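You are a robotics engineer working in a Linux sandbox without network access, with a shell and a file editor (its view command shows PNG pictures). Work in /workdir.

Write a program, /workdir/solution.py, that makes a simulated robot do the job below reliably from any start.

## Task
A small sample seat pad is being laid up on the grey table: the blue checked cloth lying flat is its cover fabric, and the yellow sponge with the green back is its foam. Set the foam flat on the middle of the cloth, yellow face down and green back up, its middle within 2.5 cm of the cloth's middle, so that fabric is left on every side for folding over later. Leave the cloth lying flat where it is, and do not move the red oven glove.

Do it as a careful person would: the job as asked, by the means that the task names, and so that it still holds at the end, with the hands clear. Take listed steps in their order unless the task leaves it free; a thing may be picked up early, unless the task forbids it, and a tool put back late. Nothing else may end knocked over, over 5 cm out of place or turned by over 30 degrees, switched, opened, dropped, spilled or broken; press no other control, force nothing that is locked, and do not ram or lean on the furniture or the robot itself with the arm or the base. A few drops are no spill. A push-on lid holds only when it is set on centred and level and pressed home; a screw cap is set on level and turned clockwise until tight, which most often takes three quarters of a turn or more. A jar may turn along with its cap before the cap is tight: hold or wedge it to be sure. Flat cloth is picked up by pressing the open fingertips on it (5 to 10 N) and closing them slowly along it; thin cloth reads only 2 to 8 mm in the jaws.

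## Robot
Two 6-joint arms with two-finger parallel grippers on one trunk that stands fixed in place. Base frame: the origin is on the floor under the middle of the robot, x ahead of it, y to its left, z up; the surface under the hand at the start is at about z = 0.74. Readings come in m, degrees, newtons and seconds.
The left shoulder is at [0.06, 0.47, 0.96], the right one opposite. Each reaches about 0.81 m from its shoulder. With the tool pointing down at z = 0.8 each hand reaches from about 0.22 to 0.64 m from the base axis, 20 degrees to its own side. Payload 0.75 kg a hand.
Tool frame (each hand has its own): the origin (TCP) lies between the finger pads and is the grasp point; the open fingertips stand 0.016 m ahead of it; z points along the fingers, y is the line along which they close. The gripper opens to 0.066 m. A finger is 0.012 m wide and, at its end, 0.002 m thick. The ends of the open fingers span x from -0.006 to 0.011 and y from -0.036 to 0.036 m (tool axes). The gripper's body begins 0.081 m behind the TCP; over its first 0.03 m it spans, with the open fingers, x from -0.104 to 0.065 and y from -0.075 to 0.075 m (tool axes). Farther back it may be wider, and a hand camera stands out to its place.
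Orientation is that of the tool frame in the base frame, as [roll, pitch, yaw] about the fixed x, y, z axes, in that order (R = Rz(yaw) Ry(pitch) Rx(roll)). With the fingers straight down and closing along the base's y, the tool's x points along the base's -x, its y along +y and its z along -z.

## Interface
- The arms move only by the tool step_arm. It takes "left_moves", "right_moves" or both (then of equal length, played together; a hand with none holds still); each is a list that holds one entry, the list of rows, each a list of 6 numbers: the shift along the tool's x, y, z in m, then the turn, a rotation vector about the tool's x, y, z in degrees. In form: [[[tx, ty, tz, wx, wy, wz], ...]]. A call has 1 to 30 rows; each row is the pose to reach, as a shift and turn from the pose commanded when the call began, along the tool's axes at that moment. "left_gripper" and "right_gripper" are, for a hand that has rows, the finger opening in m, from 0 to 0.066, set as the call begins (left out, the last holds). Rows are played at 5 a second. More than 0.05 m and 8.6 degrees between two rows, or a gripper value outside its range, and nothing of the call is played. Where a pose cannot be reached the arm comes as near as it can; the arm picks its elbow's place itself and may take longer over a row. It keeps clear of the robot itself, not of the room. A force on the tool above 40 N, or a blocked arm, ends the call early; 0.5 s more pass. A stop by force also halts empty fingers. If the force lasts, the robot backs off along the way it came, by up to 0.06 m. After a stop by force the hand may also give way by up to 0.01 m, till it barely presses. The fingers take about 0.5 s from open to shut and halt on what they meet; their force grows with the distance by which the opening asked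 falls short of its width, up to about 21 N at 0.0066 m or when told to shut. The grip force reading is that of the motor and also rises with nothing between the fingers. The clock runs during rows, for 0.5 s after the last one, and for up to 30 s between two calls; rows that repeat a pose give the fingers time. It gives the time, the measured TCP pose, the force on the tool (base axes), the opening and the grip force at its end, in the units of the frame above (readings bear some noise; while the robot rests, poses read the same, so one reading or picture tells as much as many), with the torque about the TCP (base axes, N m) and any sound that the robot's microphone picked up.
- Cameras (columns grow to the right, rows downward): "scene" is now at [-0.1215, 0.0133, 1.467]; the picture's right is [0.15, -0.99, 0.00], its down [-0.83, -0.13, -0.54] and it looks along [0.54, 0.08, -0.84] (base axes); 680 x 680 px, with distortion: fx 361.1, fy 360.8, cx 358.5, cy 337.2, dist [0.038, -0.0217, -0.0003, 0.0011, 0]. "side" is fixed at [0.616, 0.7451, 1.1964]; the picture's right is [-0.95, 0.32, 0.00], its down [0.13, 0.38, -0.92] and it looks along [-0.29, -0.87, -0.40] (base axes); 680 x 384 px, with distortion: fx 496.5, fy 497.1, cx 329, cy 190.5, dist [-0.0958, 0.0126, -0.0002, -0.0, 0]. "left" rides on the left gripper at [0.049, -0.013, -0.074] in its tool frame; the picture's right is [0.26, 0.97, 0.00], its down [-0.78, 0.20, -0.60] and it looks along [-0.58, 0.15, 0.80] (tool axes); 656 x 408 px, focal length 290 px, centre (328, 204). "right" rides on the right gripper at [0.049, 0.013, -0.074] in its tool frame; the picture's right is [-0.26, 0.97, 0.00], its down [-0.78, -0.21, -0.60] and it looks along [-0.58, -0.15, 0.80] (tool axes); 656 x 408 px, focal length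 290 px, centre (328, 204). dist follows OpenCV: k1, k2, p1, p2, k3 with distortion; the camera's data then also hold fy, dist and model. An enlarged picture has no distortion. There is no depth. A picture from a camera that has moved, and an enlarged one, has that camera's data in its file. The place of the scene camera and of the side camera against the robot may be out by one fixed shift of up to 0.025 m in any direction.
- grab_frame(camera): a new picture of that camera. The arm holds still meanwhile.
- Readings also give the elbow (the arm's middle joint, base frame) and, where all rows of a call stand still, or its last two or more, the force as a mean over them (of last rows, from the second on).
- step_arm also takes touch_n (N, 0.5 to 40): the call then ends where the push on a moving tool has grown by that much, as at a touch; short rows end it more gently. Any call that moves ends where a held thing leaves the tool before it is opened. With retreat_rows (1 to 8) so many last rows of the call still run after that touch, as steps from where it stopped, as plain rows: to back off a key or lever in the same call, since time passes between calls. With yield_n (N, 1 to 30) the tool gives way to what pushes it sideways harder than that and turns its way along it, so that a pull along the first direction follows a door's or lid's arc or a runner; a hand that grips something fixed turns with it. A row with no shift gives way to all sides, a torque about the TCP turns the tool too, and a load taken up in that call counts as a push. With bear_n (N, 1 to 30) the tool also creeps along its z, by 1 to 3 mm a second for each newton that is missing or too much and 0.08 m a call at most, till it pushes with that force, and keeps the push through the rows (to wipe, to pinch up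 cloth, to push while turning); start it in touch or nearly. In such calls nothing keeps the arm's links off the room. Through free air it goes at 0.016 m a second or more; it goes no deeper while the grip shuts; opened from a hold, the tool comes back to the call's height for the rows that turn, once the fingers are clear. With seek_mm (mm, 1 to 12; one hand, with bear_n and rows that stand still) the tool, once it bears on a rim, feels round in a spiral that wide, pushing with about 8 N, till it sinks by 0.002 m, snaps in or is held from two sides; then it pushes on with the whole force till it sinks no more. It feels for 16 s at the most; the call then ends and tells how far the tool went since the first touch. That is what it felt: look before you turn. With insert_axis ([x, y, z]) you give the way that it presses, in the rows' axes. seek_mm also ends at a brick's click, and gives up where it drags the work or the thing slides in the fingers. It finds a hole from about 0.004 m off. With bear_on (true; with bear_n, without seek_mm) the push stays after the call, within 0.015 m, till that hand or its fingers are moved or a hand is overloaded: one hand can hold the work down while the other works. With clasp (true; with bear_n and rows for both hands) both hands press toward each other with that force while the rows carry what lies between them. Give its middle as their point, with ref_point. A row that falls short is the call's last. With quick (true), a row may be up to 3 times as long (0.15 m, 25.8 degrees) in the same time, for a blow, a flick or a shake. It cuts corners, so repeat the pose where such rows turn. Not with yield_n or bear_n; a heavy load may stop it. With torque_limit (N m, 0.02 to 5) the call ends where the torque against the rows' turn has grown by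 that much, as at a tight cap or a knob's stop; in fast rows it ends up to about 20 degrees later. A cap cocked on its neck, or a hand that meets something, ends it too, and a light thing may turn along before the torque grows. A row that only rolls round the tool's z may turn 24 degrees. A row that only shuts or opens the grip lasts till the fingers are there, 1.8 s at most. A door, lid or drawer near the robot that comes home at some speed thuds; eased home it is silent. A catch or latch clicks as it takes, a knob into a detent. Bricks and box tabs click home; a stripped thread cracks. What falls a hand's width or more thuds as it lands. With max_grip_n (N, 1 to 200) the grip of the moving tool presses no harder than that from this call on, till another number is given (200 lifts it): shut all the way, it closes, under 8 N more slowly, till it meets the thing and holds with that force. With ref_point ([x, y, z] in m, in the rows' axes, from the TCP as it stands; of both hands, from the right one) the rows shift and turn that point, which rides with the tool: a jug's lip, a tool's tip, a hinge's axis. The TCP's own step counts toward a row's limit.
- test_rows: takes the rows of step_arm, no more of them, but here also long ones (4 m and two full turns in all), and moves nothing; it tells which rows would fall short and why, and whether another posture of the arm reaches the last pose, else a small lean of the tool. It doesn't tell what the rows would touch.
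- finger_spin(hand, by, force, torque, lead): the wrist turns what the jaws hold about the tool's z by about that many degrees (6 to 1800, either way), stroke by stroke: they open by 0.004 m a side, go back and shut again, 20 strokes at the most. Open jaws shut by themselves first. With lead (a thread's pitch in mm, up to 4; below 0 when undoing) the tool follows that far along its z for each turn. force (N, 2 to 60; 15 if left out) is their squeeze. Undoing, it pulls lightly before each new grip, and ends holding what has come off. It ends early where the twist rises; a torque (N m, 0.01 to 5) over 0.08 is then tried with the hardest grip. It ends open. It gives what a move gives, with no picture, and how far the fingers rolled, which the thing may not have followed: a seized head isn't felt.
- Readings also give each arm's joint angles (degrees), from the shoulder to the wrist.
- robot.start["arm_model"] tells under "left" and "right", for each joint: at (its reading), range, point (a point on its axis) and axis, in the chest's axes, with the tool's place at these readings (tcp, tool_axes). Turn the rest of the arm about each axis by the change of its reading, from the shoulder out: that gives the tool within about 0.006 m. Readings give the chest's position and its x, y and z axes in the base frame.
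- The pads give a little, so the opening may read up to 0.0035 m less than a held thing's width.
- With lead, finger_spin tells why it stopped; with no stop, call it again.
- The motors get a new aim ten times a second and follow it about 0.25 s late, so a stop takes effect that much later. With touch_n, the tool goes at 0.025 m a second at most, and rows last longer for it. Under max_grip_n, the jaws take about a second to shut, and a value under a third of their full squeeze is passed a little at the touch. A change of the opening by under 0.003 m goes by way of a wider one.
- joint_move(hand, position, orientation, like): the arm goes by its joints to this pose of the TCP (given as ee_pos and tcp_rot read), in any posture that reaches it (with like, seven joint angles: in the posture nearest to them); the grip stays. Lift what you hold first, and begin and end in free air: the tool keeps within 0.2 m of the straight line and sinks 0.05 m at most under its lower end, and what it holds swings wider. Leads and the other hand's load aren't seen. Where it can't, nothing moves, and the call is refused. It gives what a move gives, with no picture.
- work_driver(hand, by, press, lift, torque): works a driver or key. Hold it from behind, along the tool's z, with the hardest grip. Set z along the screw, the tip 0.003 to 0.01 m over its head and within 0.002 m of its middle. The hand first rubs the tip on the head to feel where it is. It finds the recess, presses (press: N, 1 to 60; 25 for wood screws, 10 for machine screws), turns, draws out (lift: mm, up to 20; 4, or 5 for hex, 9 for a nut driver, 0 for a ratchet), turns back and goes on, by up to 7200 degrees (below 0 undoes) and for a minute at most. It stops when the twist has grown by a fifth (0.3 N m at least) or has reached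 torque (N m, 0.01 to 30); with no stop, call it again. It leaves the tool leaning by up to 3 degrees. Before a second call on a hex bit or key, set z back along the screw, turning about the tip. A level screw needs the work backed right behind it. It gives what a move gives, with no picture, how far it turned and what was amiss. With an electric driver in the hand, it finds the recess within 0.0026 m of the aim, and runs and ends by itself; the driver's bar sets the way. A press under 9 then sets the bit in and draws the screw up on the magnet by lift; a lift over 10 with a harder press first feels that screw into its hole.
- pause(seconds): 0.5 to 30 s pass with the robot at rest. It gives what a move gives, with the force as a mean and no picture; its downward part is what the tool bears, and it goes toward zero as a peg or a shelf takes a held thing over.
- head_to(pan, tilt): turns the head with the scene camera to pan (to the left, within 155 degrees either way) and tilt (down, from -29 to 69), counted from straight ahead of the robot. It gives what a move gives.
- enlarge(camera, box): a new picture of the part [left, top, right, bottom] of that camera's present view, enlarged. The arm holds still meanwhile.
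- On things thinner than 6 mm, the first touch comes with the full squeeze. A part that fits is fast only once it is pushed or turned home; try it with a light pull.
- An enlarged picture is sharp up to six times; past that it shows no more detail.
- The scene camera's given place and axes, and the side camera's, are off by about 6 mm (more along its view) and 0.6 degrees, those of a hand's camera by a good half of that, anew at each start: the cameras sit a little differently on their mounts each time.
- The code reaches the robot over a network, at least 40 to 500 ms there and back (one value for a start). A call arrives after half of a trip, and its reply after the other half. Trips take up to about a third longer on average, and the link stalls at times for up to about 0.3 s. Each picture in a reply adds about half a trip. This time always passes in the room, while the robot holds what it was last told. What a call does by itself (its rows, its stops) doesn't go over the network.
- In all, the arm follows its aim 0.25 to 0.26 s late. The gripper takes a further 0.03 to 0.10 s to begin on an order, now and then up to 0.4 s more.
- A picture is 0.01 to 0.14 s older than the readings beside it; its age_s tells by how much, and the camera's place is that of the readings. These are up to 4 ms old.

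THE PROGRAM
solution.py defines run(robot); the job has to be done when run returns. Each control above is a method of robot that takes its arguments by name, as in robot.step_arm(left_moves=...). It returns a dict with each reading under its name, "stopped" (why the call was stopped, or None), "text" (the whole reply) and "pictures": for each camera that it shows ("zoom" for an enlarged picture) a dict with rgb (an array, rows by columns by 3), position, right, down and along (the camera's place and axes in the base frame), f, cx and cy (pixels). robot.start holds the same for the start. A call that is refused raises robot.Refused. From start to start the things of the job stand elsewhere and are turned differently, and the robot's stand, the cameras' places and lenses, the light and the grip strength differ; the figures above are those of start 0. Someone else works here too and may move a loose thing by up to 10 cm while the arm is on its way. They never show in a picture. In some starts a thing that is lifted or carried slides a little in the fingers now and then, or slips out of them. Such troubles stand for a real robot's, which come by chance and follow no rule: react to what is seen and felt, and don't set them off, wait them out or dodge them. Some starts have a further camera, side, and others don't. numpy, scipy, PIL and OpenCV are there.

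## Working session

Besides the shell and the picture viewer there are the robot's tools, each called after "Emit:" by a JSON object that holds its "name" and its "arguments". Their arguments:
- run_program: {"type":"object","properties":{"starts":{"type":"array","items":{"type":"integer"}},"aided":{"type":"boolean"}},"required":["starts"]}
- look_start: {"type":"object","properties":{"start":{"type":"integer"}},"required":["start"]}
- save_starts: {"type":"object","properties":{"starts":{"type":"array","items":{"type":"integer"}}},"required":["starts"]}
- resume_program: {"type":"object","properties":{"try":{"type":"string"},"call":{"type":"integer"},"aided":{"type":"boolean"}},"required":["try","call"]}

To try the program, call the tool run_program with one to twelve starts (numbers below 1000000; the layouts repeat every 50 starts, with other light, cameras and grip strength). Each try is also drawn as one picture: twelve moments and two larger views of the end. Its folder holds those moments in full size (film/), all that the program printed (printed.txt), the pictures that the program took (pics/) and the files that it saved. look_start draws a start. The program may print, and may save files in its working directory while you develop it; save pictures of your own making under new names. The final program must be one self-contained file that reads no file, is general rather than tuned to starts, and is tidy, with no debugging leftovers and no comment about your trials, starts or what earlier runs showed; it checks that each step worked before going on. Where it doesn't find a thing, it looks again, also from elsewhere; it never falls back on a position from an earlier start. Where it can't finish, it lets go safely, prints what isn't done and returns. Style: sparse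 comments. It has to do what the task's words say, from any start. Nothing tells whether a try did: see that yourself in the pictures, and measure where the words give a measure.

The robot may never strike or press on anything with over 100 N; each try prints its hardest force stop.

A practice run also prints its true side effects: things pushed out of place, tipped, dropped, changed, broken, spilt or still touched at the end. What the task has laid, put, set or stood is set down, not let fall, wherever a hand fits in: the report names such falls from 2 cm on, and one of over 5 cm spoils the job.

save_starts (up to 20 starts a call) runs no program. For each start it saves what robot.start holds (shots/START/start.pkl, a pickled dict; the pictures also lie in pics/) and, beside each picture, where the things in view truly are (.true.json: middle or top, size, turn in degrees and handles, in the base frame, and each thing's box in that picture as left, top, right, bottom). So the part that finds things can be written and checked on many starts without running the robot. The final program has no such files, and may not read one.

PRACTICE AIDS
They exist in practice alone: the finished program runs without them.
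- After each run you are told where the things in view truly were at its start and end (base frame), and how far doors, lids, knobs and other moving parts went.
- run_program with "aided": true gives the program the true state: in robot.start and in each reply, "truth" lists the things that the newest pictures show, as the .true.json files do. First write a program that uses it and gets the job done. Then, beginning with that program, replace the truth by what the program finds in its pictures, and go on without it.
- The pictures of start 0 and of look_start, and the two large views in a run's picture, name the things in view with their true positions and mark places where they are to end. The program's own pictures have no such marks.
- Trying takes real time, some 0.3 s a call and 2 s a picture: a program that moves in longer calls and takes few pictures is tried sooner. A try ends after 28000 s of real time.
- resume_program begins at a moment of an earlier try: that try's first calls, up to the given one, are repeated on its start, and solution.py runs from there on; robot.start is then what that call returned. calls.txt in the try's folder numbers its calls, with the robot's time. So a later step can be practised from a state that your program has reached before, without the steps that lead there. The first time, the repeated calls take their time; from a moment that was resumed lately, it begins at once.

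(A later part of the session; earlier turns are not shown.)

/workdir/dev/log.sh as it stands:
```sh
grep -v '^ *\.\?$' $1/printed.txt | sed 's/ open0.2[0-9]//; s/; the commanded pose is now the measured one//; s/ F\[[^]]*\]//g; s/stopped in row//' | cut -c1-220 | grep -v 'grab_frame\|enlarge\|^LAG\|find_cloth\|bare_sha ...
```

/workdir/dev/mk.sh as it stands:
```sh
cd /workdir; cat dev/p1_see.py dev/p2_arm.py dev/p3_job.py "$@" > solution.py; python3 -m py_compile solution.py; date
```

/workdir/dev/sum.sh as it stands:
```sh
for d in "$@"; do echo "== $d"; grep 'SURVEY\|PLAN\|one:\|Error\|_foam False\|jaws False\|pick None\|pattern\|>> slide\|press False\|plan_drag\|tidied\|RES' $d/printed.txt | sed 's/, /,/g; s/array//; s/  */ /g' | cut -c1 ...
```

```bash
cd /workdir && sh dev/sum.sh runs/033_* | cut -c1-170; sh dev/log.sh runs/033_start552 | grep -v 'move err\|in_jaws True\|test_rows' | cut -c1-170 | head -170
```

```text
== runs/033_start502
SURVEY cloth [ 0.419 -0.0492] -0.4 [159. 111.] rel [-122.3 48.3] bare 0.0 true False 
>> slide_cloth (Job Scene [-0.0005 -0.0707])
 = plan_drag (right -90.3831 0)
SURVEY cloth [ 0.4115 -0.1043] 6.8 [153. 112.] rel [-122.3 82.8] bare 0.33 true False 
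PLAN plan_draw ('left',135,22,([0.2774,0.0778]),0,8) cpu 0.1
 = pattern_match 0.9768
SURVEY cloth [ 0.4031 -0.1073] 8.4 [162. 113.] rel [-119.9 182.7] bare 1.0 true False 
PLAN plan_carry ('right',-141,8,([ 0.4031,-0.1073]),14,64) cpu 0.1
SURVEY cloth [ 0.4031 -0.1068] 8.4 [161. 113.] rel [-0.1 -9.6] bare 1.0 true False 
>> slide_cloth (Job Scene [0.014 0.0509] 0.0400 0.0250)
 = plan_drag (right 254.5894 30)
SURVEY cloth [ 0.4204 -0.0504] 8.0 [161. 112.] rel [-1. -5.8] bare 1.0 true False 
Done: the foam lies on the middle of the cloth.
== runs/033_start506
SURVEY cloth [ 0.3815 -0.1058] -0.5 [165. 116.] rel [-45.5 107.4] bare 0.47 true False 
PLAN plan_draw ('left',45,30,([0.3368,0.0917]),0,4) cpu 0.1
 = pattern_match 0.9628
SURVEY cloth [ 0.3817 -0.1061] -0.4 [165. 115.] rel [-47.1 192.5] bare 1.0 true False 
PLAN plan_carry ('right',-133,15,([ 0.3816,-0.1059]),-3,65) cpu 0.1
SURVEY cloth [ 0.3807 -0.1061] -0.5 [165. 115.] rel [ 1.4 -2.4] bare 1.0 true False 
Done: the foam lies on the middle of the cloth.
== runs/033_start507
SURVEY cloth [ 0.3993 -0.107 ] -0.3 [157. 110.] rel [-104. 96.] bare 0.38 true False 
PLAN plan_draw ('left',45,30,([0.2959,0.084 ]),0,11) cpu 0.1
 = pattern_match 0.9845
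SURVEY cloth [ 0.3961 -0.1059] -0.3 [159. 111.] rel [-103.1 188.5] bare 1.0 true False 
PLAN plan_carry ('right',-137,8,([ 0.3977,-0.1065]),2,59) cpu 0.1
SURVEY cloth [ 0.3962 -0.1058] -0.2 [159. 111.] rel [-0.4 -3.9] bare 1.0 true False 
Done: the foam lies on the middle of the cloth.
== runs/033_start510
SURVEY cloth [ 0.362 -0.0902] -0.6 [165. 112.] rel [33.4 82.7] bare 0.2 true False 
>> slide_cloth (Job Scene [-0.0004 -0.0369])
 = plan_drag (right -90.6079 0)
SURVEY cloth [ 0.3623 -0.1188] -0.1 [165. 114.] rel [29.9 98.8] bare 0.4 true False 
PLAN plan_draw ('left',46,30,([0.3923,0.075 ]),0,14) cpu 0.1
 = pattern_match 0.9559
SURVEY cloth [ 0.3617 -0.1191] 0.1 [165. 114.] rel [ 27.5 187.1] bare 1.0 true False 
PLAN plan_carry ('right',-128,15,([ 0.3617,-0.1191]),-7,65) cpu 0.1
SURVEY cloth [ 0.3628 -0.1193] 0.6 [165. 113.] rel [-3.8 1.8] bare 1.0 true False 
>> slide_cloth (Job Scene [-0.0005 0.0221] 0.0400 0.0250)
 = plan_drag (right 271.4200 0)
SURVEY cloth [ 0.3665 -0.0977] 0.2 [165. 113.] rel [-2.8 4. ] bare 1.0 true False 
Done: the foam lies on the middle of the cloth.
== runs/033_start525
SURVEY cloth [0.3433 0.1916] 45.2 [163. 112.] rel None bare 0.0 true False 
>> slide_cloth (Job Scene [ 0.0638 -0.0635])
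 = plan_drag (left 135.1561 10)
SURVEY cloth [0.4012 0.1256] 47.2 [159. 117.] rel [-100. 91.5] bare 0.87 true False 
PLAN plan_draw ('left',-178,0,([0.2572,0.2579]),0,-4) cpu 0.1
 = pattern_match 0.9760
 = sees_foam_in_jaws False
 = holds_foam False
SURVEY cloth [0.4012 0.1256] 47.0 [159. 117.] rel [-137.9 133.6] bare 1.0 true False 
PLAN plan_carry ('left',88,0,([0.4012,0.1256]),4,51) cpu 0.1
SURVEY cloth [0.4042 0.1248] 46.8 [163. 116.] rel [-6.2 -0.3] bare 1.0 true False 
>> slide_cloth (Job Scene [-0.0562 0.0616] 0.0400 0.0250)
 = plan_drag (left 132.3739 0)
SURVEY cloth [0.3469 0.1895] 45.6 [164. 115.] rel [-7.7 -0.3] bare 1.0 true False 
Done: the foam lies on the middle of the cloth.
== runs/033_start528
SURVEY cloth [ 0.4066 -0.0838] -0.1 [162. 112.] rel [20.5 92.5] bare 0.33 true False 
PLAN plan_draw None cpu 0.1
>> slide_cloth (Job Scene [-0.0001 -0.03 ])
 = plan_drag (right -90.1206 0)
SURVEY cloth [ 0.4078 -0.1038] 1.1 [161. 114.] rel [ 18.9 111.7] bare 0.6 true False 
PLAN plan_draw ('left',135,8,([0.425,0.093]),0,-1) cpu 0.1
 = pattern_match 0.9756
SURVEY cloth [ 0.4077 -0.1037] 1.2 [161. 114.] rel [ 16.7 193.4] bare 1.0 true False 
PLAN plan_carry ('right',-137,22,([ 0.4077,-0.1037]),3,118) cpu 0.1
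SURVEY cloth [ 0.4061 -0.1043] 1.6 [162. 113.] rel [-8. 5.2] bare 1.0 true False 
>> slide_cloth (Job Scene [0.0003 0.0134] 0.0400 0.0250)
 = plan_drag (right 268.5125 20)
SURVEY cloth [ 0.4034 -0.0902] -2.8 [164. 113.] rel [-7.2 10.1] bare 1.0 true False 
Done: the foam lies on the middle of the cloth.
== runs/033_start546
SURVEY cloth [ 0.4314 -0.0825] -0.9 [164. 113.] rel [-30.4 77. ] bare 0.13 true False 
>> slide_cloth (Job Scene [-0.0007 -0.0441])
 = plan_drag (right -90.8694 0)
SURVEY cloth [ 0.4321 -0.1196] -1.0 [163. 115.] rel [-39.3 105.8] bare 0.48 true False 
PLAN plan_draw ('left',58,15,([0.3944,0.0813]),0,1) cpu 0.1
 = pattern_match 0.9814
SURVEY cloth [ 0.4321 -0.1197] -1.0 [163. 116.] rel [-37.1 201.2] bare 1.0 true False 
PLAN plan_carry ('right',-118,22,([ 0.4321,-0.1197]),-18,80) cpu 0.1
SURVEY cloth [ 0.4299 -0.1202] 0.3 [165. 114.] rel [1.9 0.6] bare 1.0 true False 
>> slide_cloth (Job Scene [0.0012 0.0307] 0.0400 0.0250)
 = plan_drag (right 267.7284 20)
SURVEY cloth [ 0.4245 -0.0862] -8.1 [166. 113.] rel [2. 1.4] bare 1.0 true False 
Done: the foam lies on the middle of the cloth.
== runs/033_start552
SURVEY cloth [ 0.3932 -0.0485] -0.6 [160. 111.] rel [-123.5 51. ] bare 0.0 true False 
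>> slide_cloth (Job Scene [-0.0007 -0.0688])
 = plan_drag (right -90.6049 0)
SURVEY cloth [ 0.3839 -0.0984] 8.4 [154. 113.] rel [-124.9 73.6] bare 0.27 true False 
PLAN plan_draw ('left',137,8,([0.3453,0.0916]),0,15) cpu 0.1
 = pattern_match 0.7911
SURVEY cloth [ 0.3851 -0.0893] 3.2 [157. 114.] rel [-40.6 180.1] bare 1.0 true False 
PLAN plan_carry ('right',-138,15,([ 0.3851,-0.0893]),6,68) cpu 0.1
SURVEY cloth [ 0.3842 -0.0898] 3.7 [158. 114.] rel [17.8 5.9] bare 0.93 true False 
PLAN plan_carry ('right',-133,0,([ 0.3842,-0.0898]),2,51) cpu 0.1
SURVEY cloth [ 0.3823 -0.0908] 4.4 [160. 113.] rel [-16. 4.2] bare 1.0 true False 
PLAN plan_carry ('right',-127,0,([ 0.3823,-0.0908]),-4,52) cpu 0.1
SURVEY cloth [ 0.3823 -0.0906] 4.2 [160. 113.] rel [ 1.2 -3.9] bare 1.0 true False 
>> slide_cloth (Job Scene [0.0091 0.0354] 0.0400 0.0250)
 = plan_drag (left 255.4964 -15)
SURVEY cloth [ 0.3874 -0.0797] 1.7 [158. 112.] rel [-0.4 0. ] bare 1.0 true False 
>> slide_cloth (Job Scene [0.0045 0.0243] 0.0400 0.0250)
 = plan_drag (left 79.5118 10)
SURVEY cloth [ 0.3848 -0.0615] -5.2 [160. 112.] rel [-1.8 0.8] bare 1.0 true False 
PLAN plan_carry ('right',-136,0,([ 0.389,-0.055]),-4,55) cpu 0.1
SURVEY cloth [ 0.3848 -0.0616] -5.1 [160. 112.] rel [4.8 5.7] bare 1.0 true False 
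Done: the foam lies on the middle of the cloth.
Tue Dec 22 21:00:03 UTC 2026
  #1 t3.2 l n11 p[0.33,0.3817,0.9786] r[-179.8,1.1,110.0] w0.066 g0.1 r n11 p[0.3279,-0.3808,0.981] r[179.8,0.6,-110.0] w0.0661 g0.0 
SURVEY cloth [ 0.3932 -0.0485] -0.6 [160. 111.] rel [-123.5   51. ] bare 0.0 true False 
>> slide_cloth (Job Scene [-0.0007 -0.0688])
  = plan_drag (right -90.6049 0)
  #5 t8.5 r n9 p[0.3908,-0.1342,0.8415] r[179.8,-1.3,-90.8] w0.0661 g0.0 
  = camera_shift [ 0.0016  0.0021 -0.0028]
  #7 t11.5 r n6 p[0.3962,-0.1361,0.7699] r[179.8,0.1,-90.2] w0.0661 g0.0 
  #8 t14.8 r n12 p[0.3972,-0.1352,0.7617] r[-180.0,0.4,-90.2] w0.0661 g0.1 
  = press True
  #9 t16.3 r n3 p[0.3997,-0.1963,0.7625] r[-178.7,1.9,-90.6] w0.066 g0.1 
  = slide_cloth None
  #10 t18.1 r n5 p[0.3964,-0.2034,0.8481] r[-179.9,0.5,-90.5] w0.0661 g0.1 
  #11 t20.4 r n7 p[0.3306,-0.3754,0.9796] r[-179.8,0.5,-109.5] w0.0661 g0.0 
SURVEY cloth [ 0.3839 -0.0984] 8.4 [154. 113.] rel [-124.9   73.6] bare 0.27 true False 
PLAN plan_draw ('left', 137, 8, array([0.3453, 0.0916]), 0, 15) cpu 0.1
>> draw_out (Job Scene Plan)
>> pick (Job Grip <[ 0.2589 -0.0248] yaw91.6 top0.7720> list)
  #20 t28.1 l n11 p[0.2079,0.0419,0.8515] r[179.0,7.5,136.4] w0.066 g0.1 
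  = camera_shift [ 0.0004 -0.0064  0.0032]
  = fit_foam (<[ 0.2917 -0.0106] yaw90.8 top0.7682> rv[-2.2  0.   0. ])
  #22 t30.6 l n3 p[0.2388,0.0558,0.8536] r[178.9,6.8,135.7] w0.066 g0.1 
  #23 t32.6 l n5 p[0.2466,0.0488,0.7984] r[179.3,7.4,135.8] w0.066 g0.0 
  = fit_foam (<[ 0.2932 -0.0107] yaw91.3 top0.7689> rv[-2. -0.  0.])
  #25 t34.9 l n3 p[0.2535,0.0406,0.7691] r[179.0,7.0,136.1] w0.066 g0.1 
  = fit_foam (<[ 0.2949 -0.011 ] yaw91.0 top0.7681> rv[-2.   0.4  0. ])
  #27 t37.6 l n5 p[0.2782,0.0203,0.7645] r[178.7,7.0,136.0] w0.066 g0.2 
  #29 t39.9 l n3 p[0.2792,0.0197,0.765] r[178.6,6.9,136.0] w0.0195 g8.4 
  = holds_foam True
  = pick <[ 0.2949 -0.011 ] yaw91.0 top0.7720>
  #32 t42.6 l n3 p[0.2812,0.0292,0.7661] r[178.5,6.7,136.0] w0.0195 g8.9 
  = holds_foam True
  #35 t45.4 l n3 p[0.2899,0.0382,0.768] r[178.5,6.7,135.9] w0.0195 g8.1 
  = holds_foam True
  = pattern_match 0.7911
  #38 t51.0 l n17 p[0.3635,0.1365,0.7683] r[179.0,6.9,135.8] w0.0195 g8.4 
  = holds_foam True
  #41 t55.0 l n3 p[0.3638,0.137,0.7685] r[179.0,7.0,135.8] w0.0661 g0.1 
  #42 t56.9 l n5 p[0.357,0.1426,0.8186] r[179.2,7.3,135.6] w0.0661 g0.1 
  = draw_out None
  #43 t58.4 l n3 p[0.3562,0.1418,0.8599] r[179.1,7.5,135.7] w0.0661 g0.0 
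  #44 t60.9 l n8 p[0.3309,0.3774,0.9832] r[179.0,-0.9,109.8] w0.0661 g0.0 
SURVEY cloth [ 0.3851 -0.0893] 3.2 [157. 114.] rel [-40.6 180.1] bare 1.0 true False 
>> carry (Job Scene)
PLAN plan_carry ('right', -138, 15, array([ 0.3851, -0.0893]), 6, 68) cpu 0.1
>> pick (Job Grip <[0.3446 0.0908] yaw87.0 top0.7720> list)
  #48 t67.1 r n13 p[0.3237,0.0465,0.8582] r[-179.2,14.0,-138.1] w0.0661 g0.1 
  = fit_foam (<[0.3792 0.089 ] yaw88.1 top0.7698> rv[ 2.3 -0.7  0. ])
  #50 t69.5 r n3 p[0.352,0.055,0.8678] r[-179.4,14.1,-136.8] w0.0661 g0.1 
  #51 t71.4 r n5 p[0.359,0.0515,0.8053] r[-179.1,13.8,-136.6] w0.0661 g0.1 
  = fit_foam (<[0.3778 0.0887] yaw88.4 top0.7694> rv[2.  0.1 0. ])
  #53 t74.1 r n5 p[0.3608,0.0589,0.7719] r[-179.3,14.1,-136.6] w0.0661 g0.1 
  #54 t75.4 r n2 p[0.3592,0.0565,0.7651] r[-178.9,14.1,-136.0] w0.0661 g0.0 
  #56 t77.9 r n3 p[0.3585,0.056,0.7639] r[-178.7,14.0,-135.6] w0.0193 g6.2 
  = holds_foam True
  = pick <[0.3778 0.0887] yaw88.4 top0.7720>
  #58 t80.8 r n7 p[0.3581,0.0545,0.8204] r[-178.7,13.2,-136.5] w0.0188 g5.4 
  = holds_foam True
  #60 t84.5 r n11 p[0.4036,-0.1239,0.8278] r[-179.8,14.2,-130.2] w0.0188 g5.0 
  = holds_foam True
  #62 t87.9 r n9 p[0.4062,-0.1272,0.7709] r[-179.3,13.8,-130.1] w0.0188 g4.7 
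  = holds_foam True
  #64 t90.8 r n3 p[0.4061,-0.1278,0.7703] r[-179.2,13.7,-130.0] w0.0659 g0.1 
  #65 t92.8 r n5 p[0.4004,-0.1357,0.8173] r[-179.1,13.8,-130.3] w0.0659 g0.2 
  = carry None
  #66 t94.2 r n3 p[0.3994,-0.1373,0.8618] r[-179.3,13.7,-130.3] w0.0659 g0.0 
  #67 t97.0 r n8 p[0.3334,-0.3764,0.9774] r[-179.3,-0.4,-109.9] w0.0659 g0.0 
SURVEY cloth [ 0.3842 -0.0898] 3.7 [158. 114.] rel [17.8  5.9] bare 0.93 true False 
>> carry (Job Scene)
PLAN plan_carry ('right', -133, 0, array([ 0.3842, -0.0898]), 2, 51) cpu 0.1
>> pick (Job Grip <[ 0.4021 -0.0839] yaw91.7 top0.7760> list)
  #71 t102.4 r n9 p[0.3837,-0.1228,0.8692] r[-178.8,-2.2,-133.3] w0.0659 g0.0 
  = fit_foam (<[ 0.4196 -0.0922] yaw96.6 top0.7795> rv[-0.5 -0.4  0. ])
  #73 t105.2 r n5 p[0.4039,-0.1243,0.812] r[-179.8,-0.7,-128.6] w0.0659 g0.1 
  = fit_foam (<[ 0.4234 -0.0891] yaw95.4 top0.7805> rv[ 1.3 -2.6  0. ])
  #75 t107.9 r n5 p[0.4117,-0.1207,0.7749] r[179.5,-1.2,-129.5] w0.0659 g0.1 
  #77 t110.3 r n3 p[0.4122,-0.1198,0.775] r[179.5,-1.1,-129.6] w0.0196 g7.7 
  = holds_foam True
  = pick <[ 0.4234 -0.0891] yaw95.4 top0.7805>
  #79 t113.0 r n6 p[0.4103,-0.1235,0.8287] r[179.4,-2.1,-129.6] w0.0196 g7.7 
  = holds_foam True
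  #81 t114.9 r n2 p[0.3929,-0.1286,0.834] r[179.4,-1.7,-127.9] w0.0196 g7.6 
  = holds_foam True
  #83 t118.1 r n9 p[0.3918,-0.1264,0.7751] r[179.5,-1.5,-127.4] w0.0196 g7.3 
  = holds_foam True
  #85 t121.0 r n3 p[0.3916,-0.1263,0.7741] r[179.5,-1.3,-127.4] w0.0655 g0.0 
  #86 t122.8 r n5 p[0.388,-0.1359,0.8237] r[179.4,-1.6,-127.4] w0.0655 g0.1 
  = carry None
  #87 t124.5 r n3 p[0.3887,-0.1365,0.8619] r[179.6,-1.6,-127.4] w0.0655 g0.1 
  #88 t127.0 r n8 p[0.3266,-0.3787,0.9811] r[179.2,-0.2,-109.9] w0.0655 g0.1 
SURVEY cloth [ 0.3823 -0.0908] 4.4 [160. 113.] rel [-16.    4.2] bare 1.0 true False 
>> carry (Job Scene)
PLAN plan_carry ('right', -127, 0, array([ 0.3823, -0.0908]), -4, 52) cpu 0.1
>> pick (Job Grip <[ 0.3663 -0.0867] yaw98.1 top0.7760> list)
  #92 t132.7 r n9 p[0.358,-0.1228,0.8646] r[179.4,-2.4,-127.1] w0.0655 g0.1 
  = fit_foam (<[ 0.4023 -0.0952] yaw100.6 top0.7735> rv[ 0.5 -2.1  0. ])
  #94 t135.0 r n3 p[0.3899,-0.1275,0.8665] r[179.2,-1.7,-124.3] w0.0655 g0.0 
  #95 t136.8 r n5 p[0.3906,-0.1317,0.8091] r[178.7,-1.5,-124.3] w0.0655 g0.1 
  = fit_foam (<[ 0.3993 -0.0947] yaw100.8 top0.7745> rv[ 0.4 -1.1  0. ])
  #97 t139.8 r n6 p[0.3902,-0.129,0.7682] r[178.7,-1.4,-124.3] w0.0655 g0.0 
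  #99 t142.2 r n3 p[0.3895,-0.1291,0.7667] r[179.1,-1.5,-124.5] w0.0202 g6.3  3 (right hand): the held thing left the tool
  #100 t143.8 r n3 p[0.3902,-0.1283,0.7666] r[179.2,-1.1,-124.5] w0.0197 g6.7 
  = holds_foam True
  = pick <[ 0.3993 -0.0947] yaw100.8 top0.7745>
  #102 t146.4 r n6 p[0.3871,-0.1289,0.8217] r[178.9,-1.8,-124.2] w0.0197 g6.8 
  = holds_foam True
  #104 t148.3 r n2 p[0.4057,-0.1315,0.8289] r[179.3,-1.4,-127.8] w0.0197 g6.5 
  = holds_foam True
  #106 t151.6 r n9 p[0.4041,-0.1325,0.7682] r[179.2,-1.1,-128.1] w0.0197 g7.6 
  = holds_foam True
  #108 t154.5 r n3 p[0.4037,-0.1328,0.767] r[179.3,-1.3,-128.1] w0.0653 g0.3 
  #109 t156.5 r n5 p[0.3962,-0.1412,0.817] r[179.2,-1.3,-128.0] w0.0653 g0.1 
  = carry None
  #110 t157.9 r n3 p[0.3957,-0.1424,0.8616] r[179.4,-1.2,-128.3] w0.0653 g0.1 
  #111 t160.4 r n8 p[0.3335,-0.3776,0.9818] r[178.7,0.0,-109.7] w0.0653 g0.0 
SURVEY cloth [ 0.3823 -0.0906] 4.2 [160. 113.] rel [ 1.2 -3.9] bare 1.0 true False 
>> slide_cloth (Job Scene [0.0091 0.0354] 0.0400 0.0250)
  = plan_drag (left 255.4964 -15)
  #115 t168.6 l n22 p[0.4105,0.0075,0.8318] r[179.1,-12.7,-104.2] w0.0661 g0.0 
  #117 t171.1 l n5 p[0.4098,0.0231,0.7697] r[178.9,-13.0,-104.4] w0.0661 g0.0 
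  #118 t174.4 l n12 p[0.4108,0.0211,0.7591] r[179.5,-13.3,-104.4] w0.0657 g0.0 
  = press True
  #119 t176.6 l n6 p[0.4163,0.0359,0.759] r[-179.1,-15.2,-104.3] w0.0657 g0.1 
  #120 t178.2 l n4 p[0.4183,0.0442,0.7588] r[-179.6,-14.2,-104.4] w0.0654 g0.1 
  #121 t179.8 l n3 p[0.4199,0.0536,0.7585] r[179.9,-13.6,-104.1] w0.0654 g0.2 
  = slide_cloth None
  #122 t181.7 l n5 p[0.4258,0.0754,0.8223] r[176.6,-10.1,-104.3] w0.0656 g0.1 
  #123 t183.2 l n3 p[0.4163,0.0549,0.8589] r[179.5,-13.0,-104.1] w0.0656 g0.0 
  #124 t188.5 l n22 p[0.3288,0.3794,0.9809] r[178.9,0.5,110.1] w0.0656 g0.1 
SURVEY cloth [ 0.3874 -0.0797] 1.7 [158. 112.] rel [-0.4  0. ] bare 1.0 true False 
>> slide_cloth (Job Scene [0.0045 0.0243] 0.0400 0.0250)
  = plan_drag (left 79.5118 10)
  #128 t194.8 l n12 p[0.4021,0.0106,0.8384] r[-179.3,7.1,79.7] w0.0656 g0.0 
  #130 t197.6 l n6 p[0.408,0.0239,0.7726] r[-179.7,8.3,79.5] w0.0656 g0.1 
  #131 t200.9 l n12 p[0.4088,0.0225,0.7613] r[-179.8,8.5,79.8] w0.066 g0.4 
  = press True
  #132 t202.8 l n5 p[0.413,0.0337,0.7621] r[178.9,10.1,79.3] w0.0654 g0.1 
  #133 t204.3 l n3 p[0.4152,0.0409,0.7619] r[179.1,9.3,79.8] w0.0657 g0.0 
  = slide_cloth None
  #134 t206.2 l n5 p[0.4154,0.053,0.8306] r[-178.3,6.6,80.0] w0.0654 g0.1 
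  #135 t207.6 l n3 p[0.4148,0.0382,0.8591] r[178.9,9.3,79.5] w0.0654 g0.0 
  #136 t210.7 l n11 p[0.3274,0.3806,0.9848] r[179.3,-0.1,109.7] w0.0654 g0.0 
SURVEY cloth [ 0.3848 -0.0615] -5.2 [160. 112.] rel [-1.8  0.8] bare 1.0 true False 
>> carry (Job Scene)
PLAN plan_carry ('right', -136, 0, array([ 0.389, -0.055]), -4, 55) cpu 0.1
>> pick (Job Grip <[ 0.383  -0.0607] yaw88.6 top0.7760> list)
  #140 t216.3 r n9 p[0.3683,-0.0943,0.8607] r[-180.0,-2.3,-136.2] w0.0653 g0.0 
  = fit_foam (<[ 0.4187 -0.0677] yaw90.5 top0.7744> rv[ 1.1 -2.1  0. ])
  #142 t218.5 r n3 p[0.4012,-0.0973,0.869] r[179.1,-2.0,-134.5] w0.0653 g0.0 
  #143 t220.4 r n5 p[0.4013,-0.1015,0.8105] r[179.4,-1.9,-134.6] w0.0653 g0.0 
  = fit_foam (<[ 0.4162 -0.0678] yaw90.2 top0.7751> rv[ 1.4 -1.1  0. ])
  #145 t223.2 r n6 p[0.3988,-0.1018,0.7651] r[179.8,-2.3,-134.7] w0.0653 g0.0 
  #146 t224.5 r n2 p[0.4,-0.0997,0.7675] r[179.8,-1.7,-135.1] w0.0653 g0.2 
  #148 t227.1 r n3 p[0.401,-0.0976,0.771] r[179.6,-1.4,-135.3] w0.0193 g7.8 
  = holds_foam True
  = pick <[ 0.4162 -0.0678] yaw90.2 top0.7751>
  #150 t229.7 r n6 p[0.4017,-0.0997,0.8235] r[-179.9,-2.1,-134.6] w0.0192 g8.0 
  = holds_foam True
  #152 t231.7 r n2 p[0.405,-0.0907,0.8296] r[179.8,-1.3,-138.3] w0.0192 g7.9 
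  = holds_foam True
  #154 t235.0 r n9 p[0.4031,-0.0916,0.7712] r[179.7,-1.6,-138.8] w0.0192 g7.2 
  = holds_foam True
  #156 t237.8 r n3 p[0.4028,-0.0921,0.7705] r[179.7,-1.8,-138.8] w0.0658 g0.0 
  #157 t239.7 r n5 p[0.3954,-0.1006,0.8163] r[179.8,-2.3,-138.8] w0.0658 g0.0 
  = carry None
  #158 t241.2 r n3 p[0.3965,-0.1001,0.8601] r[179.8,-2.0,-138.8] w0.0658 g0.1 
  #159 t244.0 r n9 p[0.3294,-0.3782,0.984] r[179.1,-0.6,-110.0] w0.0658 g0.0 
SURVEY cloth [ 0.3848 -0.0616] -5.1 [160. 112.] rel [4.8 5.7] bare 1.0 true False 
Done: the foam lies on the middle of the cloth.
```

View /workdir/runs/033_start552/film.png

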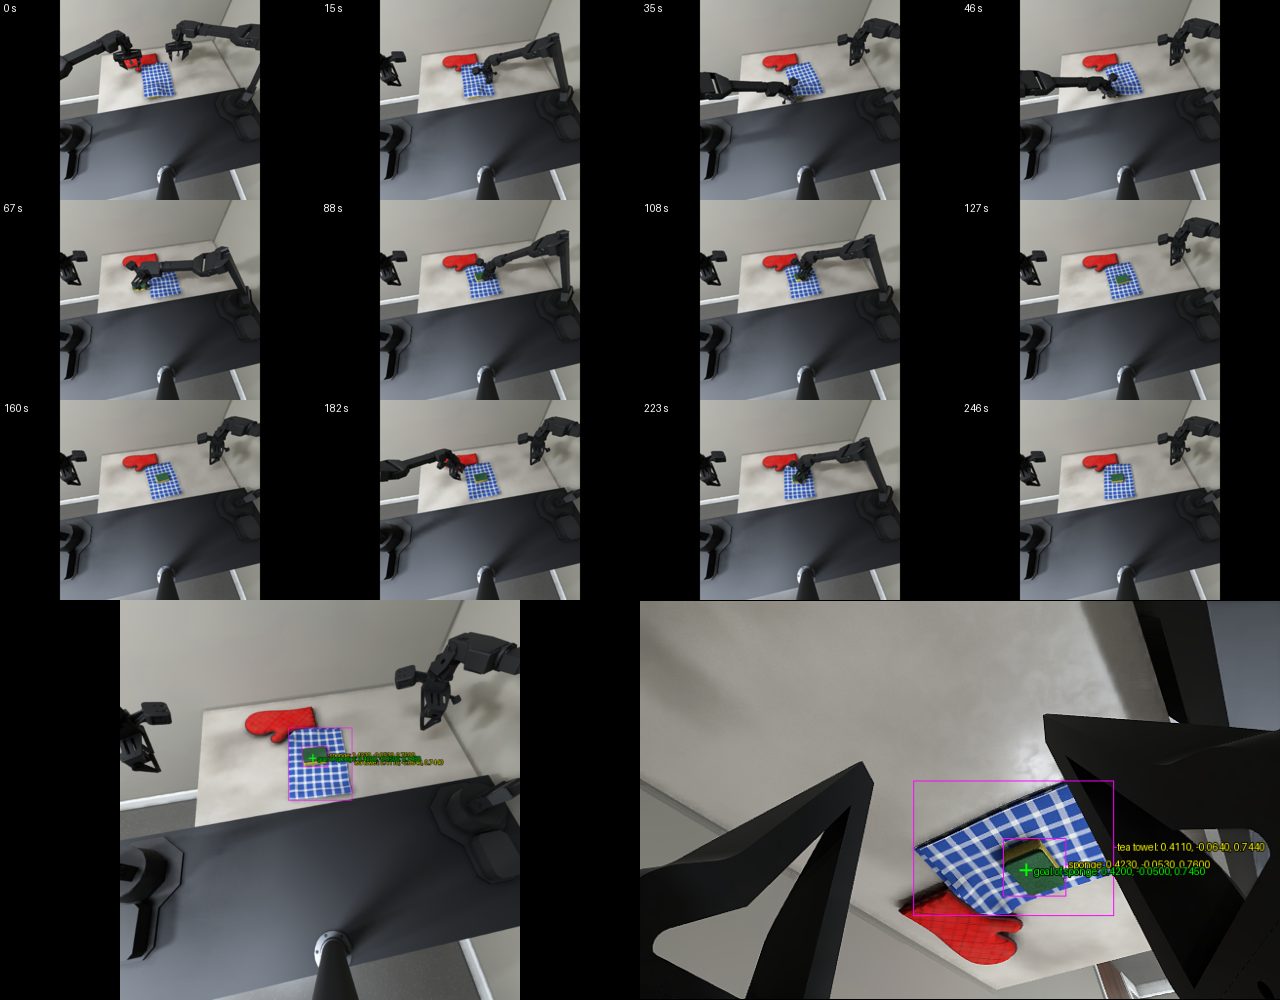

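```bash
cd /workdir && sh dev/mk.sh && awk 'length>120' solution.py; wc -l solution.py; python3 -m pyflakes solution.py 2>&1 | head; grep -n 'open(\|pickle\|truth\|print' solution.py; md5sum solution.py; cp solution.py dev/clean_v34.py
```

```text
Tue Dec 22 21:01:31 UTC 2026
882 solution.py
python3.13: No module named pyflakes
876:        print("Done: the foam lies on the middle of the cloth.")
878:        print(f"Not done: {reason}.")
882:            print(f"Not tidied up: {trouble}.")
40e21a006c98a261069fe35a32445fd9  solution.py
```

Emit:
{"name": "run_program", "arguments": {"starts": [600,601,602,603,604,605,606,607,608,609]}}

```text
start 600: the program ran to its end; ended at 33 s after 25 calls; force stops 0; side effects: none; picture: runs/034_start600/film.png
truly, at the start (base frame, m): sponge middle [0.299, 0.03, 0.756]; staff table top [0.43, -0.225, 0.74], turned 90.0 degrees; tea towel middle [0.37, -0.152, 0.743], its own corners [[0.537, -0.266, 0.741], [0.535, -0.261, 0.743], [0.529, -0.262, 0.744], [0.524, -0.262, 0.746]], 26% lying open; oven glove middle [0.568, 0.08, 0.754], turned 90.0 degrees
truly, at the end (base frame, m): sponge middle [0.369, -0.148, 0.76]; staff table top [0.43, -0.225, 0.74], turned 90.0 degrees; tea towel middle [0.37, -0.152, 0.743], its own corners [[0.537, -0.266, 0.741], [0.535, -0.261, 0.743], [0.529, -0.262, 0.744], [0.524, -0.262, 0.746]], 26% lying open
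Done: the foam lies on the middle of the cloth.

start 601: the program ran to its end; ended at 36 s after 31 calls; force stops 0; side effects: none; picture: runs/034_start601/film.png
truly, at the start (base frame, m): sponge middle [0.411, 0.243, 0.756]; staff table top [0.43, -0.175, 0.74], turned 90.0 degrees; tea towel middle [0.37, -0.102, 0.743], its own corners [[0.537, -0.216, 0.741], [0.535, -0.211, 0.743], [0.528, -0.212, 0.744], [0.524, -0.212, 0.746]], 26% lying open; oven glove middle [0.568, 0.125, 0.754], turned 90.0 degrees
truly, at the end (base frame, m): sponge middle [0.366, -0.101, 0.76]; staff table top [0.43, -0.175, 0.74], turned 90.0 degrees; tea towel middle [0.37, -0.102, 0.743], its own corners [[0.537, -0.216, 0.741], [0.535, -0.211, 0.743], [0.528, -0.212, 0.744], [0.524, -0.212, 0.746]], 26% lying open; oven glove middle [0.568, 0.125, 0.754], turned 90.0 degrees
Done: the foam lies on the middle of the cloth.

start 602: the program ran to its end; ended at 92 s after 73 calls; force stops 0; side effects: none; picture: runs/034_start602/film.png
truly, at the start (base frame, m): sponge middle [0.298, 0.003, 0.756]; staff table top [0.48, -0.125, 0.74], turned 90.0 degrees; tea towel middle [0.418, -0.051, 0.751], its own corners [[0.585, -0.161, 0.741], [0.583, -0.156, 0.743], [0.577, -0.158, 0.744], [0.572, -0.158, 0.746]], 25% lying open; oven glove middle [0.618, 0.064, 0.754], turned 90.0 degrees
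truly, at the end (base frame, m): sponge middle [0.429, -0.054, 0.76]; staff table top [0.48, -0.125, 0.74], turned 90.0 degrees; tea towel middle [0.422, -0.052, 0.745], its own corners [[0.6, -0.143, 0.743], [0.598, -0.138, 0.745], [0.592, -0.141, 0.748], [0.588, -0.14, 0.749]], 25% lying open
Done: the foam lies on the middle of the cloth.

start 603: the program ran to its end; ended at 48 s after 32 calls; force stops 0; side effects: none; picture: runs/034_start603/film.png
truly, at the start (base frame, m): sponge middle [0.345, 0.314, 0.756]; staff table top [0.43, -0.125, 0.74], turned 90.0 degrees; tea towel middle [0.37, -0.052, 0.743], its own corners [[0.537, -0.166, 0.741], [0.535, -0.161, 0.743], [0.529, -0.162, 0.744], [0.524, -0.162, 0.746]], 26% lying open; oven glove middle [0.535, 0.229, 0.754], turned 90.0 degrees
truly, at the end (base frame, m): sponge middle [0.364, -0.051, 0.76]; staff table top [0.43, -0.125, 0.74], turned 90.0 degrees; oven glove middle [0.535, 0.229, 0.754], turned 90.0 degrees; tea towel middle [0.37, -0.052, 0.743], its own corners [[0.537, -0.166, 0.741], [0.535, -0.161, 0.743], [0.529, -0.162, 0.744], [0.524, -0.162, 0.746]], 26% lying open
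Done: the foam lies on the middle of the cloth.

start 604: the program ran to its end; ended at 35 s after 25 calls; force stops 0; side effects: none; picture: runs/034_start604/film.png
truly, at the start (base frame, m): sponge middle [0.392, 0.197, 0.756]; staff table top [0.48, -0.125, 0.74], turned 90.0 degrees; oven glove middle [0.618, 0.288, 0.754], turned 90.0 degrees; tea towel middle [0.42, -0.052, 0.743], its own corners [[0.587, -0.166, 0.741], [0.585, -0.161, 0.743], [0.578, -0.162, 0.744], [0.574, -0.162, 0.746]], 26% lying open
truly, at the end (base frame, m): sponge middle [0.422, -0.05, 0.76]; staff table top [0.48, -0.125, 0.74], turned 90.0 degrees; oven glove middle [0.618, 0.288, 0.754], turned 90.0 degrees; tea towel middle [0.42, -0.052, 0.743], its own corners [[0.587, -0.166, 0.741], [0.585, -0.161, 0.743], [0.578, -0.162, 0.744], [0.574, -0.162, 0.746]], 26% lying open
Done: the foam lies on the middle of the cloth.

start 605: the program ran to its end; ended at 38 s after 24 calls; force stops 0; side effects: none; picture: runs/034_start605/film.png
truly, at the start (base frame, m): sponge middle [0.297, 0.104, 0.756]; staff table top [0.53, -0.175, 0.74], turned 90.0 degrees; oven glove middle [0.514, 0.179, 0.754], turned 90.0 degrees; tea towel middle [0.47, -0.102, 0.743], its own corners [[0.637, -0.216, 0.741], [0.635, -0.211, 0.743], [0.628, -0.212, 0.744], [0.624, -0.212, 0.746]], 26% lying open
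truly, at the end (base frame, m): sponge middle [0.475, -0.1, 0.76]; staff table top [0.53, -0.175, 0.74], turned 90.0 degrees; oven glove middle [0.514, 0.179, 0.754], turned 90.0 degrees; tea towel middle [0.471, -0.101, 0.743], its own corners [[0.637, -0.216, 0.741], [0.635, -0.211, 0.743], [0.628, -0.212, 0.744], [0.624, -0.212, 0.746]], 26% lying open
Done: the foam lies on the middle of the cloth.

start 606: the program ran to its end; ended at 59 s after 52 calls; force stops 0; side effects: none; picture: runs/034_start606/film.png
truly, at the start (base frame, m): sponge middle [0.326, 0.012, 0.756]; staff table top [0.43, -0.175, 0.74], turned 90.0 degrees; oven glove middle [0.568, 0.126, 0.754], turned 90.0 degrees; tea towel middle [0.369, -0.099, 0.748], its own corners [[0.535, -0.212, 0.741], [0.533, -0.208, 0.743], [0.527, -0.209, 0.744], [0.522, -0.209, 0.746]], 25% lying open
truly, at the end (base frame, m): sponge middle [0.374, -0.101, 0.76]; staff table top [0.43, -0.175, 0.74], turned 90.0 degrees; tea towel middle [0.369, -0.099, 0.743], its own corners [[0.535, -0.212, 0.741], [0.533, -0.208, 0.743], [0.527, -0.209, 0.744], [0.522, -0.209, 0.746]], 26% lying open; oven glove middle [0.568, 0.126, 0.754], turned 90.0 degrees
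Done: the foam lies on the middle of the cloth.

start 607: the program ran to its end; ended at 67 s after 53 calls; force stops 0; side effects: none; picture: runs/034_start607/film.png
truly, at the start (base frame, m): sponge middle [0.313, 0.003, 0.756]; staff table top [0.48, -0.175, 0.74], turned 90.0 degrees; tea towel middle [0.418, -0.1, 0.748], its own corners [[0.584, -0.212, 0.741], [0.583, -0.208, 0.743], [0.577, -0.21, 0.744], [0.572, -0.209, 0.746]], 25% lying open; oven glove middle [0.618, 0.097, 0.754], turned 90.0 degrees
truly, at the end (base frame, m): sponge middle [0.423, -0.1, 0.76]; staff table top [0.48, -0.175, 0.74], turned 90.0 degrees; tea towel middle [0.418, -0.099, 0.743], its own corners [[0.585, -0.212, 0.741], [0.583, -0.208, 0.743], [0.577, -0.209, 0.744], [0.572, -0.209, 0.746]], 26% lying open
Done: the foam lies on the middle of the cloth.

start 608: the program ran to its end; ended at 101 s after 72 calls; force stops 0; side effects: none; picture: runs/034_start608/film.png
truly, at the start (base frame, m): sponge middle [0.435, 0.046, 0.761]; staff table top [0.48, -0.175, 0.74], turned 90.0 degrees; tea towel middle [0.42, -0.094, 0.747], its own corners [[0.585, -0.211, 0.741], [0.583, -0.206, 0.743], [0.581, -0.2, 0.744], [0.574, -0.198, 0.746]], 25% lying open; oven glove middle [0.618, 0.135, 0.754], turned 90.0 degrees
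truly, at the end (base frame, m): sponge middle [0.435, 0.045, 0.756]; staff table top [0.48, -0.175, 0.74], turned 90.0 degrees; tea towel middle [0.422, -0.078, 0.747], its own corners [[0.587, -0.191, 0.741], [0.586, -0.187, 0.743], [0.584, -0.181, 0.744], [0.576, -0.178, 0.746]], 25% lying open
Not done: the foam is caught in the cloth.

start 609: the program ran to its end; ended at 37 s after 31 calls; force stops 0; side effects: none; picture: runs/034_start609/film.png
truly, at the start (base frame, m): sponge middle [0.32, 0.162, 0.756]; staff table top [0.48, -0.225, 0.74], turned 90.0 degrees; tea towel middle [0.42, -0.152, 0.743], its own corners [[0.587, -0.266, 0.741], [0.585, -0.261, 0.743], [0.578, -0.262, 0.744], [0.574, -0.262, 0.746]], 26% lying open; oven glove middle [0.674, 0.129, 0.754], turned 90.0 degrees
truly, at the end (base frame, m): sponge middle [0.431, -0.149, 0.76]; staff table top [0.48, -0.225, 0.74], turned 90.0 degrees; tea towel middle [0.42, -0.152, 0.743], its own corners [[0.587, -0.266, 0.741], [0.585, -0.261, 0.743], [0.578, -0.262, 0.744], [0.574, -0.262, 0.746]], 26% lying open
Done: the foam lies on the middle of the cloth.
```

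Emit:
{"name": "run_program", "arguments": {"starts": [610,611,612,613,614,615,616,617,618,619]}}

```text
start 610: the program ran to its end; ended at 88 s after 72 calls; force stops 0; side effects: none; picture: runs/035_start610/film.png
truly, at the start (base frame, m): sponge middle [0.404, -0.01, 0.756]; staff table top [0.43, -0.175, 0.74], turned 90.0 degrees; tea towel middle [0.371, -0.099, 0.749], its own corners [[0.538, -0.208, 0.741], [0.536, -0.204, 0.743], [0.53, -0.205, 0.744], [0.525, -0.205, 0.746]], 25% lying open; oven glove middle [0.568, 0.059, 0.754], turned 90.0 degrees
truly, at the end (base frame, m): sponge middle [0.374, -0.102, 0.76]; staff table top [0.43, -0.175, 0.74], turned 90.0 degrees; tea towel middle [0.375, -0.107, 0.744], its own corners [[0.544, -0.214, 0.741], [0.542, -0.21, 0.743], [0.536, -0.212, 0.744], [0.531, -0.212, 0.746]], 26% lying open
Done: the foam lies on the middle of the cloth.

start 611: the program ran to its end; ended at 40 s after 25 calls; force stops 0; side effects: none; picture: runs/035_start611/film.png
truly, at the start (base frame, m): sponge middle [0.31, 0.154, 0.756]; staff table top [0.43, -0.175, 0.74], turned 90.0 degrees; tea towel middle [0.373, -0.1, 0.744], its own corners [[0.539, -0.213, 0.741], [0.537, -0.209, 0.743], [0.532, -0.21, 0.744], [0.527, -0.21, 0.746]], 26% lying open; oven glove middle [0.568, 0.051, 0.754], turned 90.0 degrees
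truly, at the end (base frame, m): sponge middle [0.376, -0.097, 0.76]; staff table top [0.43, -0.175, 0.74], turned 90.0 degrees; tea towel middle [0.373, -0.1, 0.744], its own corners [[0.539, -0.213, 0.741], [0.537, -0.209, 0.743], [0.532, -0.21, 0.744], [0.527, -0.21, 0.746]], 26% lying open
Done: the foam lies on the middle of the cloth.

start 612: the program ran to its end; ended at 31 s after 24 calls; force stops 0; side effects: none; picture: runs/035_start612/film.png
truly, at the start (base frame, m): sponge middle [0.305, 0.186, 0.756]; staff table top [0.48, -0.175, 0.74], turned 90.0 degrees; tea towel middle [0.421, -0.1, 0.743], its own corners [[0.587, -0.216, 0.741], [0.586, -0.211, 0.743], [0.58, -0.211, 0.744], [0.579, -0.204, 0.746]], 26% lying open; oven glove middle [0.618, 0.145, 0.754], turned 90.0 degrees
truly, at the end (base frame, m): sponge middle [0.437, -0.097, 0.76]; staff table top [0.48, -0.175, 0.74], turned 90.0 degrees; tea towel middle [0.421, -0.1, 0.743], its own corners [[0.587, -0.216, 0.741], [0.586, -0.211, 0.743], [0.58, -0.211, 0.744], [0.579, -0.204, 0.746]], 26% lying open; oven glove middle [0.618, 0.145, 0.754], turned 90.0 degrees
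Done: the foam lies on the middle of the cloth.

start 613: the program ran to its end; ended at 35 s after 24 calls; force stops 0; side effects: none; picture: runs/035_start613/film.png
truly, at the start (base frame, m): sponge middle [0.313, 0.152, 0.756]; staff table top [0.43, -0.125, 0.74], turned 90.0 degrees; tea towel middle [0.37, -0.052, 0.743], its own corners [[0.537, -0.166, 0.741], [0.535, -0.161, 0.743], [0.528, -0.162, 0.744], [0.524, -0.162, 0.746]], 26% lying open; oven glove middle [0.602, 0.229, 0.754], turned 90.0 degrees
truly, at the end (base frame, m): sponge middle [0.368, -0.052, 0.76]; staff table top [0.43, -0.125, 0.74], turned 90.0 degrees; oven glove middle [0.602, 0.229, 0.754], turned 90.0 degrees; tea towel middle [0.37, -0.052, 0.743], its own corners [[0.537, -0.166, 0.741], [0.535, -0.161, 0.743], [0.529, -0.162, 0.744], [0.524, -0.162, 0.746]], 26% lying open
Done: the foam lies on the middle of the cloth.

start 614: the program ran to its end; ended at 34 s after 31 calls; force stops 0; side effects: none; picture: runs/035_start614/film.png
truly, at the start (base frame, m): sponge middle [0.314, 0.132, 0.76]; staff table top [0.53, -0.075, 0.74], turned 90.0 degrees; tea towel middle [0.466, 0.002, 0.748], its own corners [[0.633, -0.106, 0.741], [0.631, -0.102, 0.746], [0.625, -0.105, 0.751], [0.62, -0.105, 0.752]], 26% lying open; oven glove middle [0.668, 0.088, 0.754], turned 90.0 degrees
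truly, at the end (base frame, m): sponge middle [0.32, 0.137, 0.757]; staff table top [0.53, -0.075, 0.74], turned 90.0 degrees
Not done: the foam is caught in the cloth.

start 615: the program ran to its end; ended at 33 s after 26 calls; force stops 0; side effects: none; picture: runs/035_start615/film.png
truly, at the start (base frame, m): sponge middle [0.305, 0.228, 0.756]; staff table top [0.43, -0.175, 0.74], turned 90.0 degrees; tea towel middle [0.37, -0.102, 0.743], its own corners [[0.537, -0.216, 0.741], [0.535, -0.211, 0.743], [0.529, -0.212, 0.744], [0.524, -0.212, 0.746]], 26% lying open; oven glove middle [0.66, 0.179, 0.754], turned 91.0 degrees
truly, at the end (base frame, m): sponge middle [0.378, -0.103, 0.76]; staff table top [0.43, -0.175, 0.74], turned 90.0 degrees; tea towel middle [0.37, -0.102, 0.743], its own corners [[0.537, -0.216, 0.741], [0.535, -0.211, 0.743], [0.529, -0.212, 0.744], [0.524, -0.212, 0.746]], 26% lying open
Done: the foam lies on the middle of the cloth.

start 616: the program ran to its end; ended at 31 s after 29 calls; force stops 0; side effects: none; picture: runs/035_start616/film.png
truly, at the start (base frame, m): sponge middle [0.361, 0.159, 0.758]; staff table top [0.53, -0.075, 0.74], turned 90.0 degrees; tea towel middle [0.47, -0.002, 0.743], its own corners [[0.637, -0.116, 0.741], [0.635, -0.111, 0.743], [0.628, -0.112, 0.744], [0.624, -0.112, 0.746]], 26% lying open; oven glove middle [0.668, 0.249, 0.754], turned 90.0 degrees
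truly, at the end (base frame, m): sponge middle [0.364, 0.165, 0.758]; staff table top [0.53, -0.075, 0.74], turned 90.0 degrees; oven glove middle [0.668, 0.249, 0.754], turned 90.0 degrees
Not done: the foam is caught in the cloth.

start 617: the program ran to its end; ended at 62 s after 46 calls; force stops 0; side effects: none; picture: runs/035_start617/film.png
truly, at the start (base frame, m): sponge middle [0.33, 0.278, 0.756]; staff table top [0.48, -0.175, 0.74], turned 90.0 degrees; tea towel middle [0.42, -0.102, 0.743], its own corners [[0.587, -0.216, 0.741], [0.585, -0.211, 0.743], [0.578, -0.212, 0.744], [0.574, -0.212, 0.746]], 26% lying open; oven glove middle [0.552, 0.179, 0.754], turned 90.0 degrees
truly, at the end (base frame, m): sponge middle [0.425, -0.097, 0.76]; staff table top [0.48, -0.175, 0.74], turned 90.0 degrees; tea towel middle [0.421, -0.101, 0.743], its own corners [[0.587, -0.216, 0.741], [0.585, -0.211, 0.743], [0.578, -0.212, 0.744], [0.573, -0.212, 0.746]], 26% lying open; oven glove middle [0.552, 0.179, 0.754], turned 90.0 degrees
Done: the foam lies on the middle of the cloth.

start 618: the program ran to its end; ended at 115 s after 109 calls; force stops 0; side effects: none; picture: runs/035_start618/film.png
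truly, at the start (base frame, m): staff table top [0.48, -0.175, 0.74], turned 90.0 degrees; tea towel middle [0.416, -0.103, 0.753], its own corners [[0.58, -0.214, 0.741], [0.578, -0.209, 0.743], [0.572, -0.211, 0.745], [0.567, -0.211, 0.747]], 24% lying open; oven glove middle [0.618, -0.003, 0.754], turned 90.0 degrees
truly, at the end (base frame, m): staff table top [0.48, -0.175, 0.74], turned 90.0 degrees; tea towel middle [0.411, -0.112, 0.751], its own corners [[0.555, -0.237, 0.741], [0.554, -0.234, 0.743], [0.548, -0.235, 0.744], [0.544, -0.234, 0.746]], 23% lying open
Not done: the foam was not found.

start 619: the program ran to its end; ended at 34 s after 26 calls; force stops 0; side effects: none; picture: runs/035_start619/film.png
truly, at the start (base frame, m): sponge middle [0.391, 0.152, 0.756]; staff table top [0.63, -0.275, 0.74], turned 90.0 degrees; oven glove middle [0.676, 0.079, 0.754], turned 90.0 degrees; tea towel middle [0.57, -0.202, 0.743], its own corners [[0.737, -0.316, 0.741], [0.735, -0.311, 0.743], [0.728, -0.312, 0.744], [0.724, -0.312, 0.746]], 26% lying open
truly, at the end (base frame, m): sponge middle [0.569, -0.198, 0.76]; staff table top [0.63, -0.275, 0.74], turned 90.0 degrees; tea towel middle [0.57, -0.202, 0.743], its own corners [[0.737, -0.316, 0.741], [0.735, -0.311, 0.743], [0.728, -0.312, 0.744], [0.724, -0.312, 0.746]], 26% lying open
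Done: the foam lies on the middle of the cloth.
```

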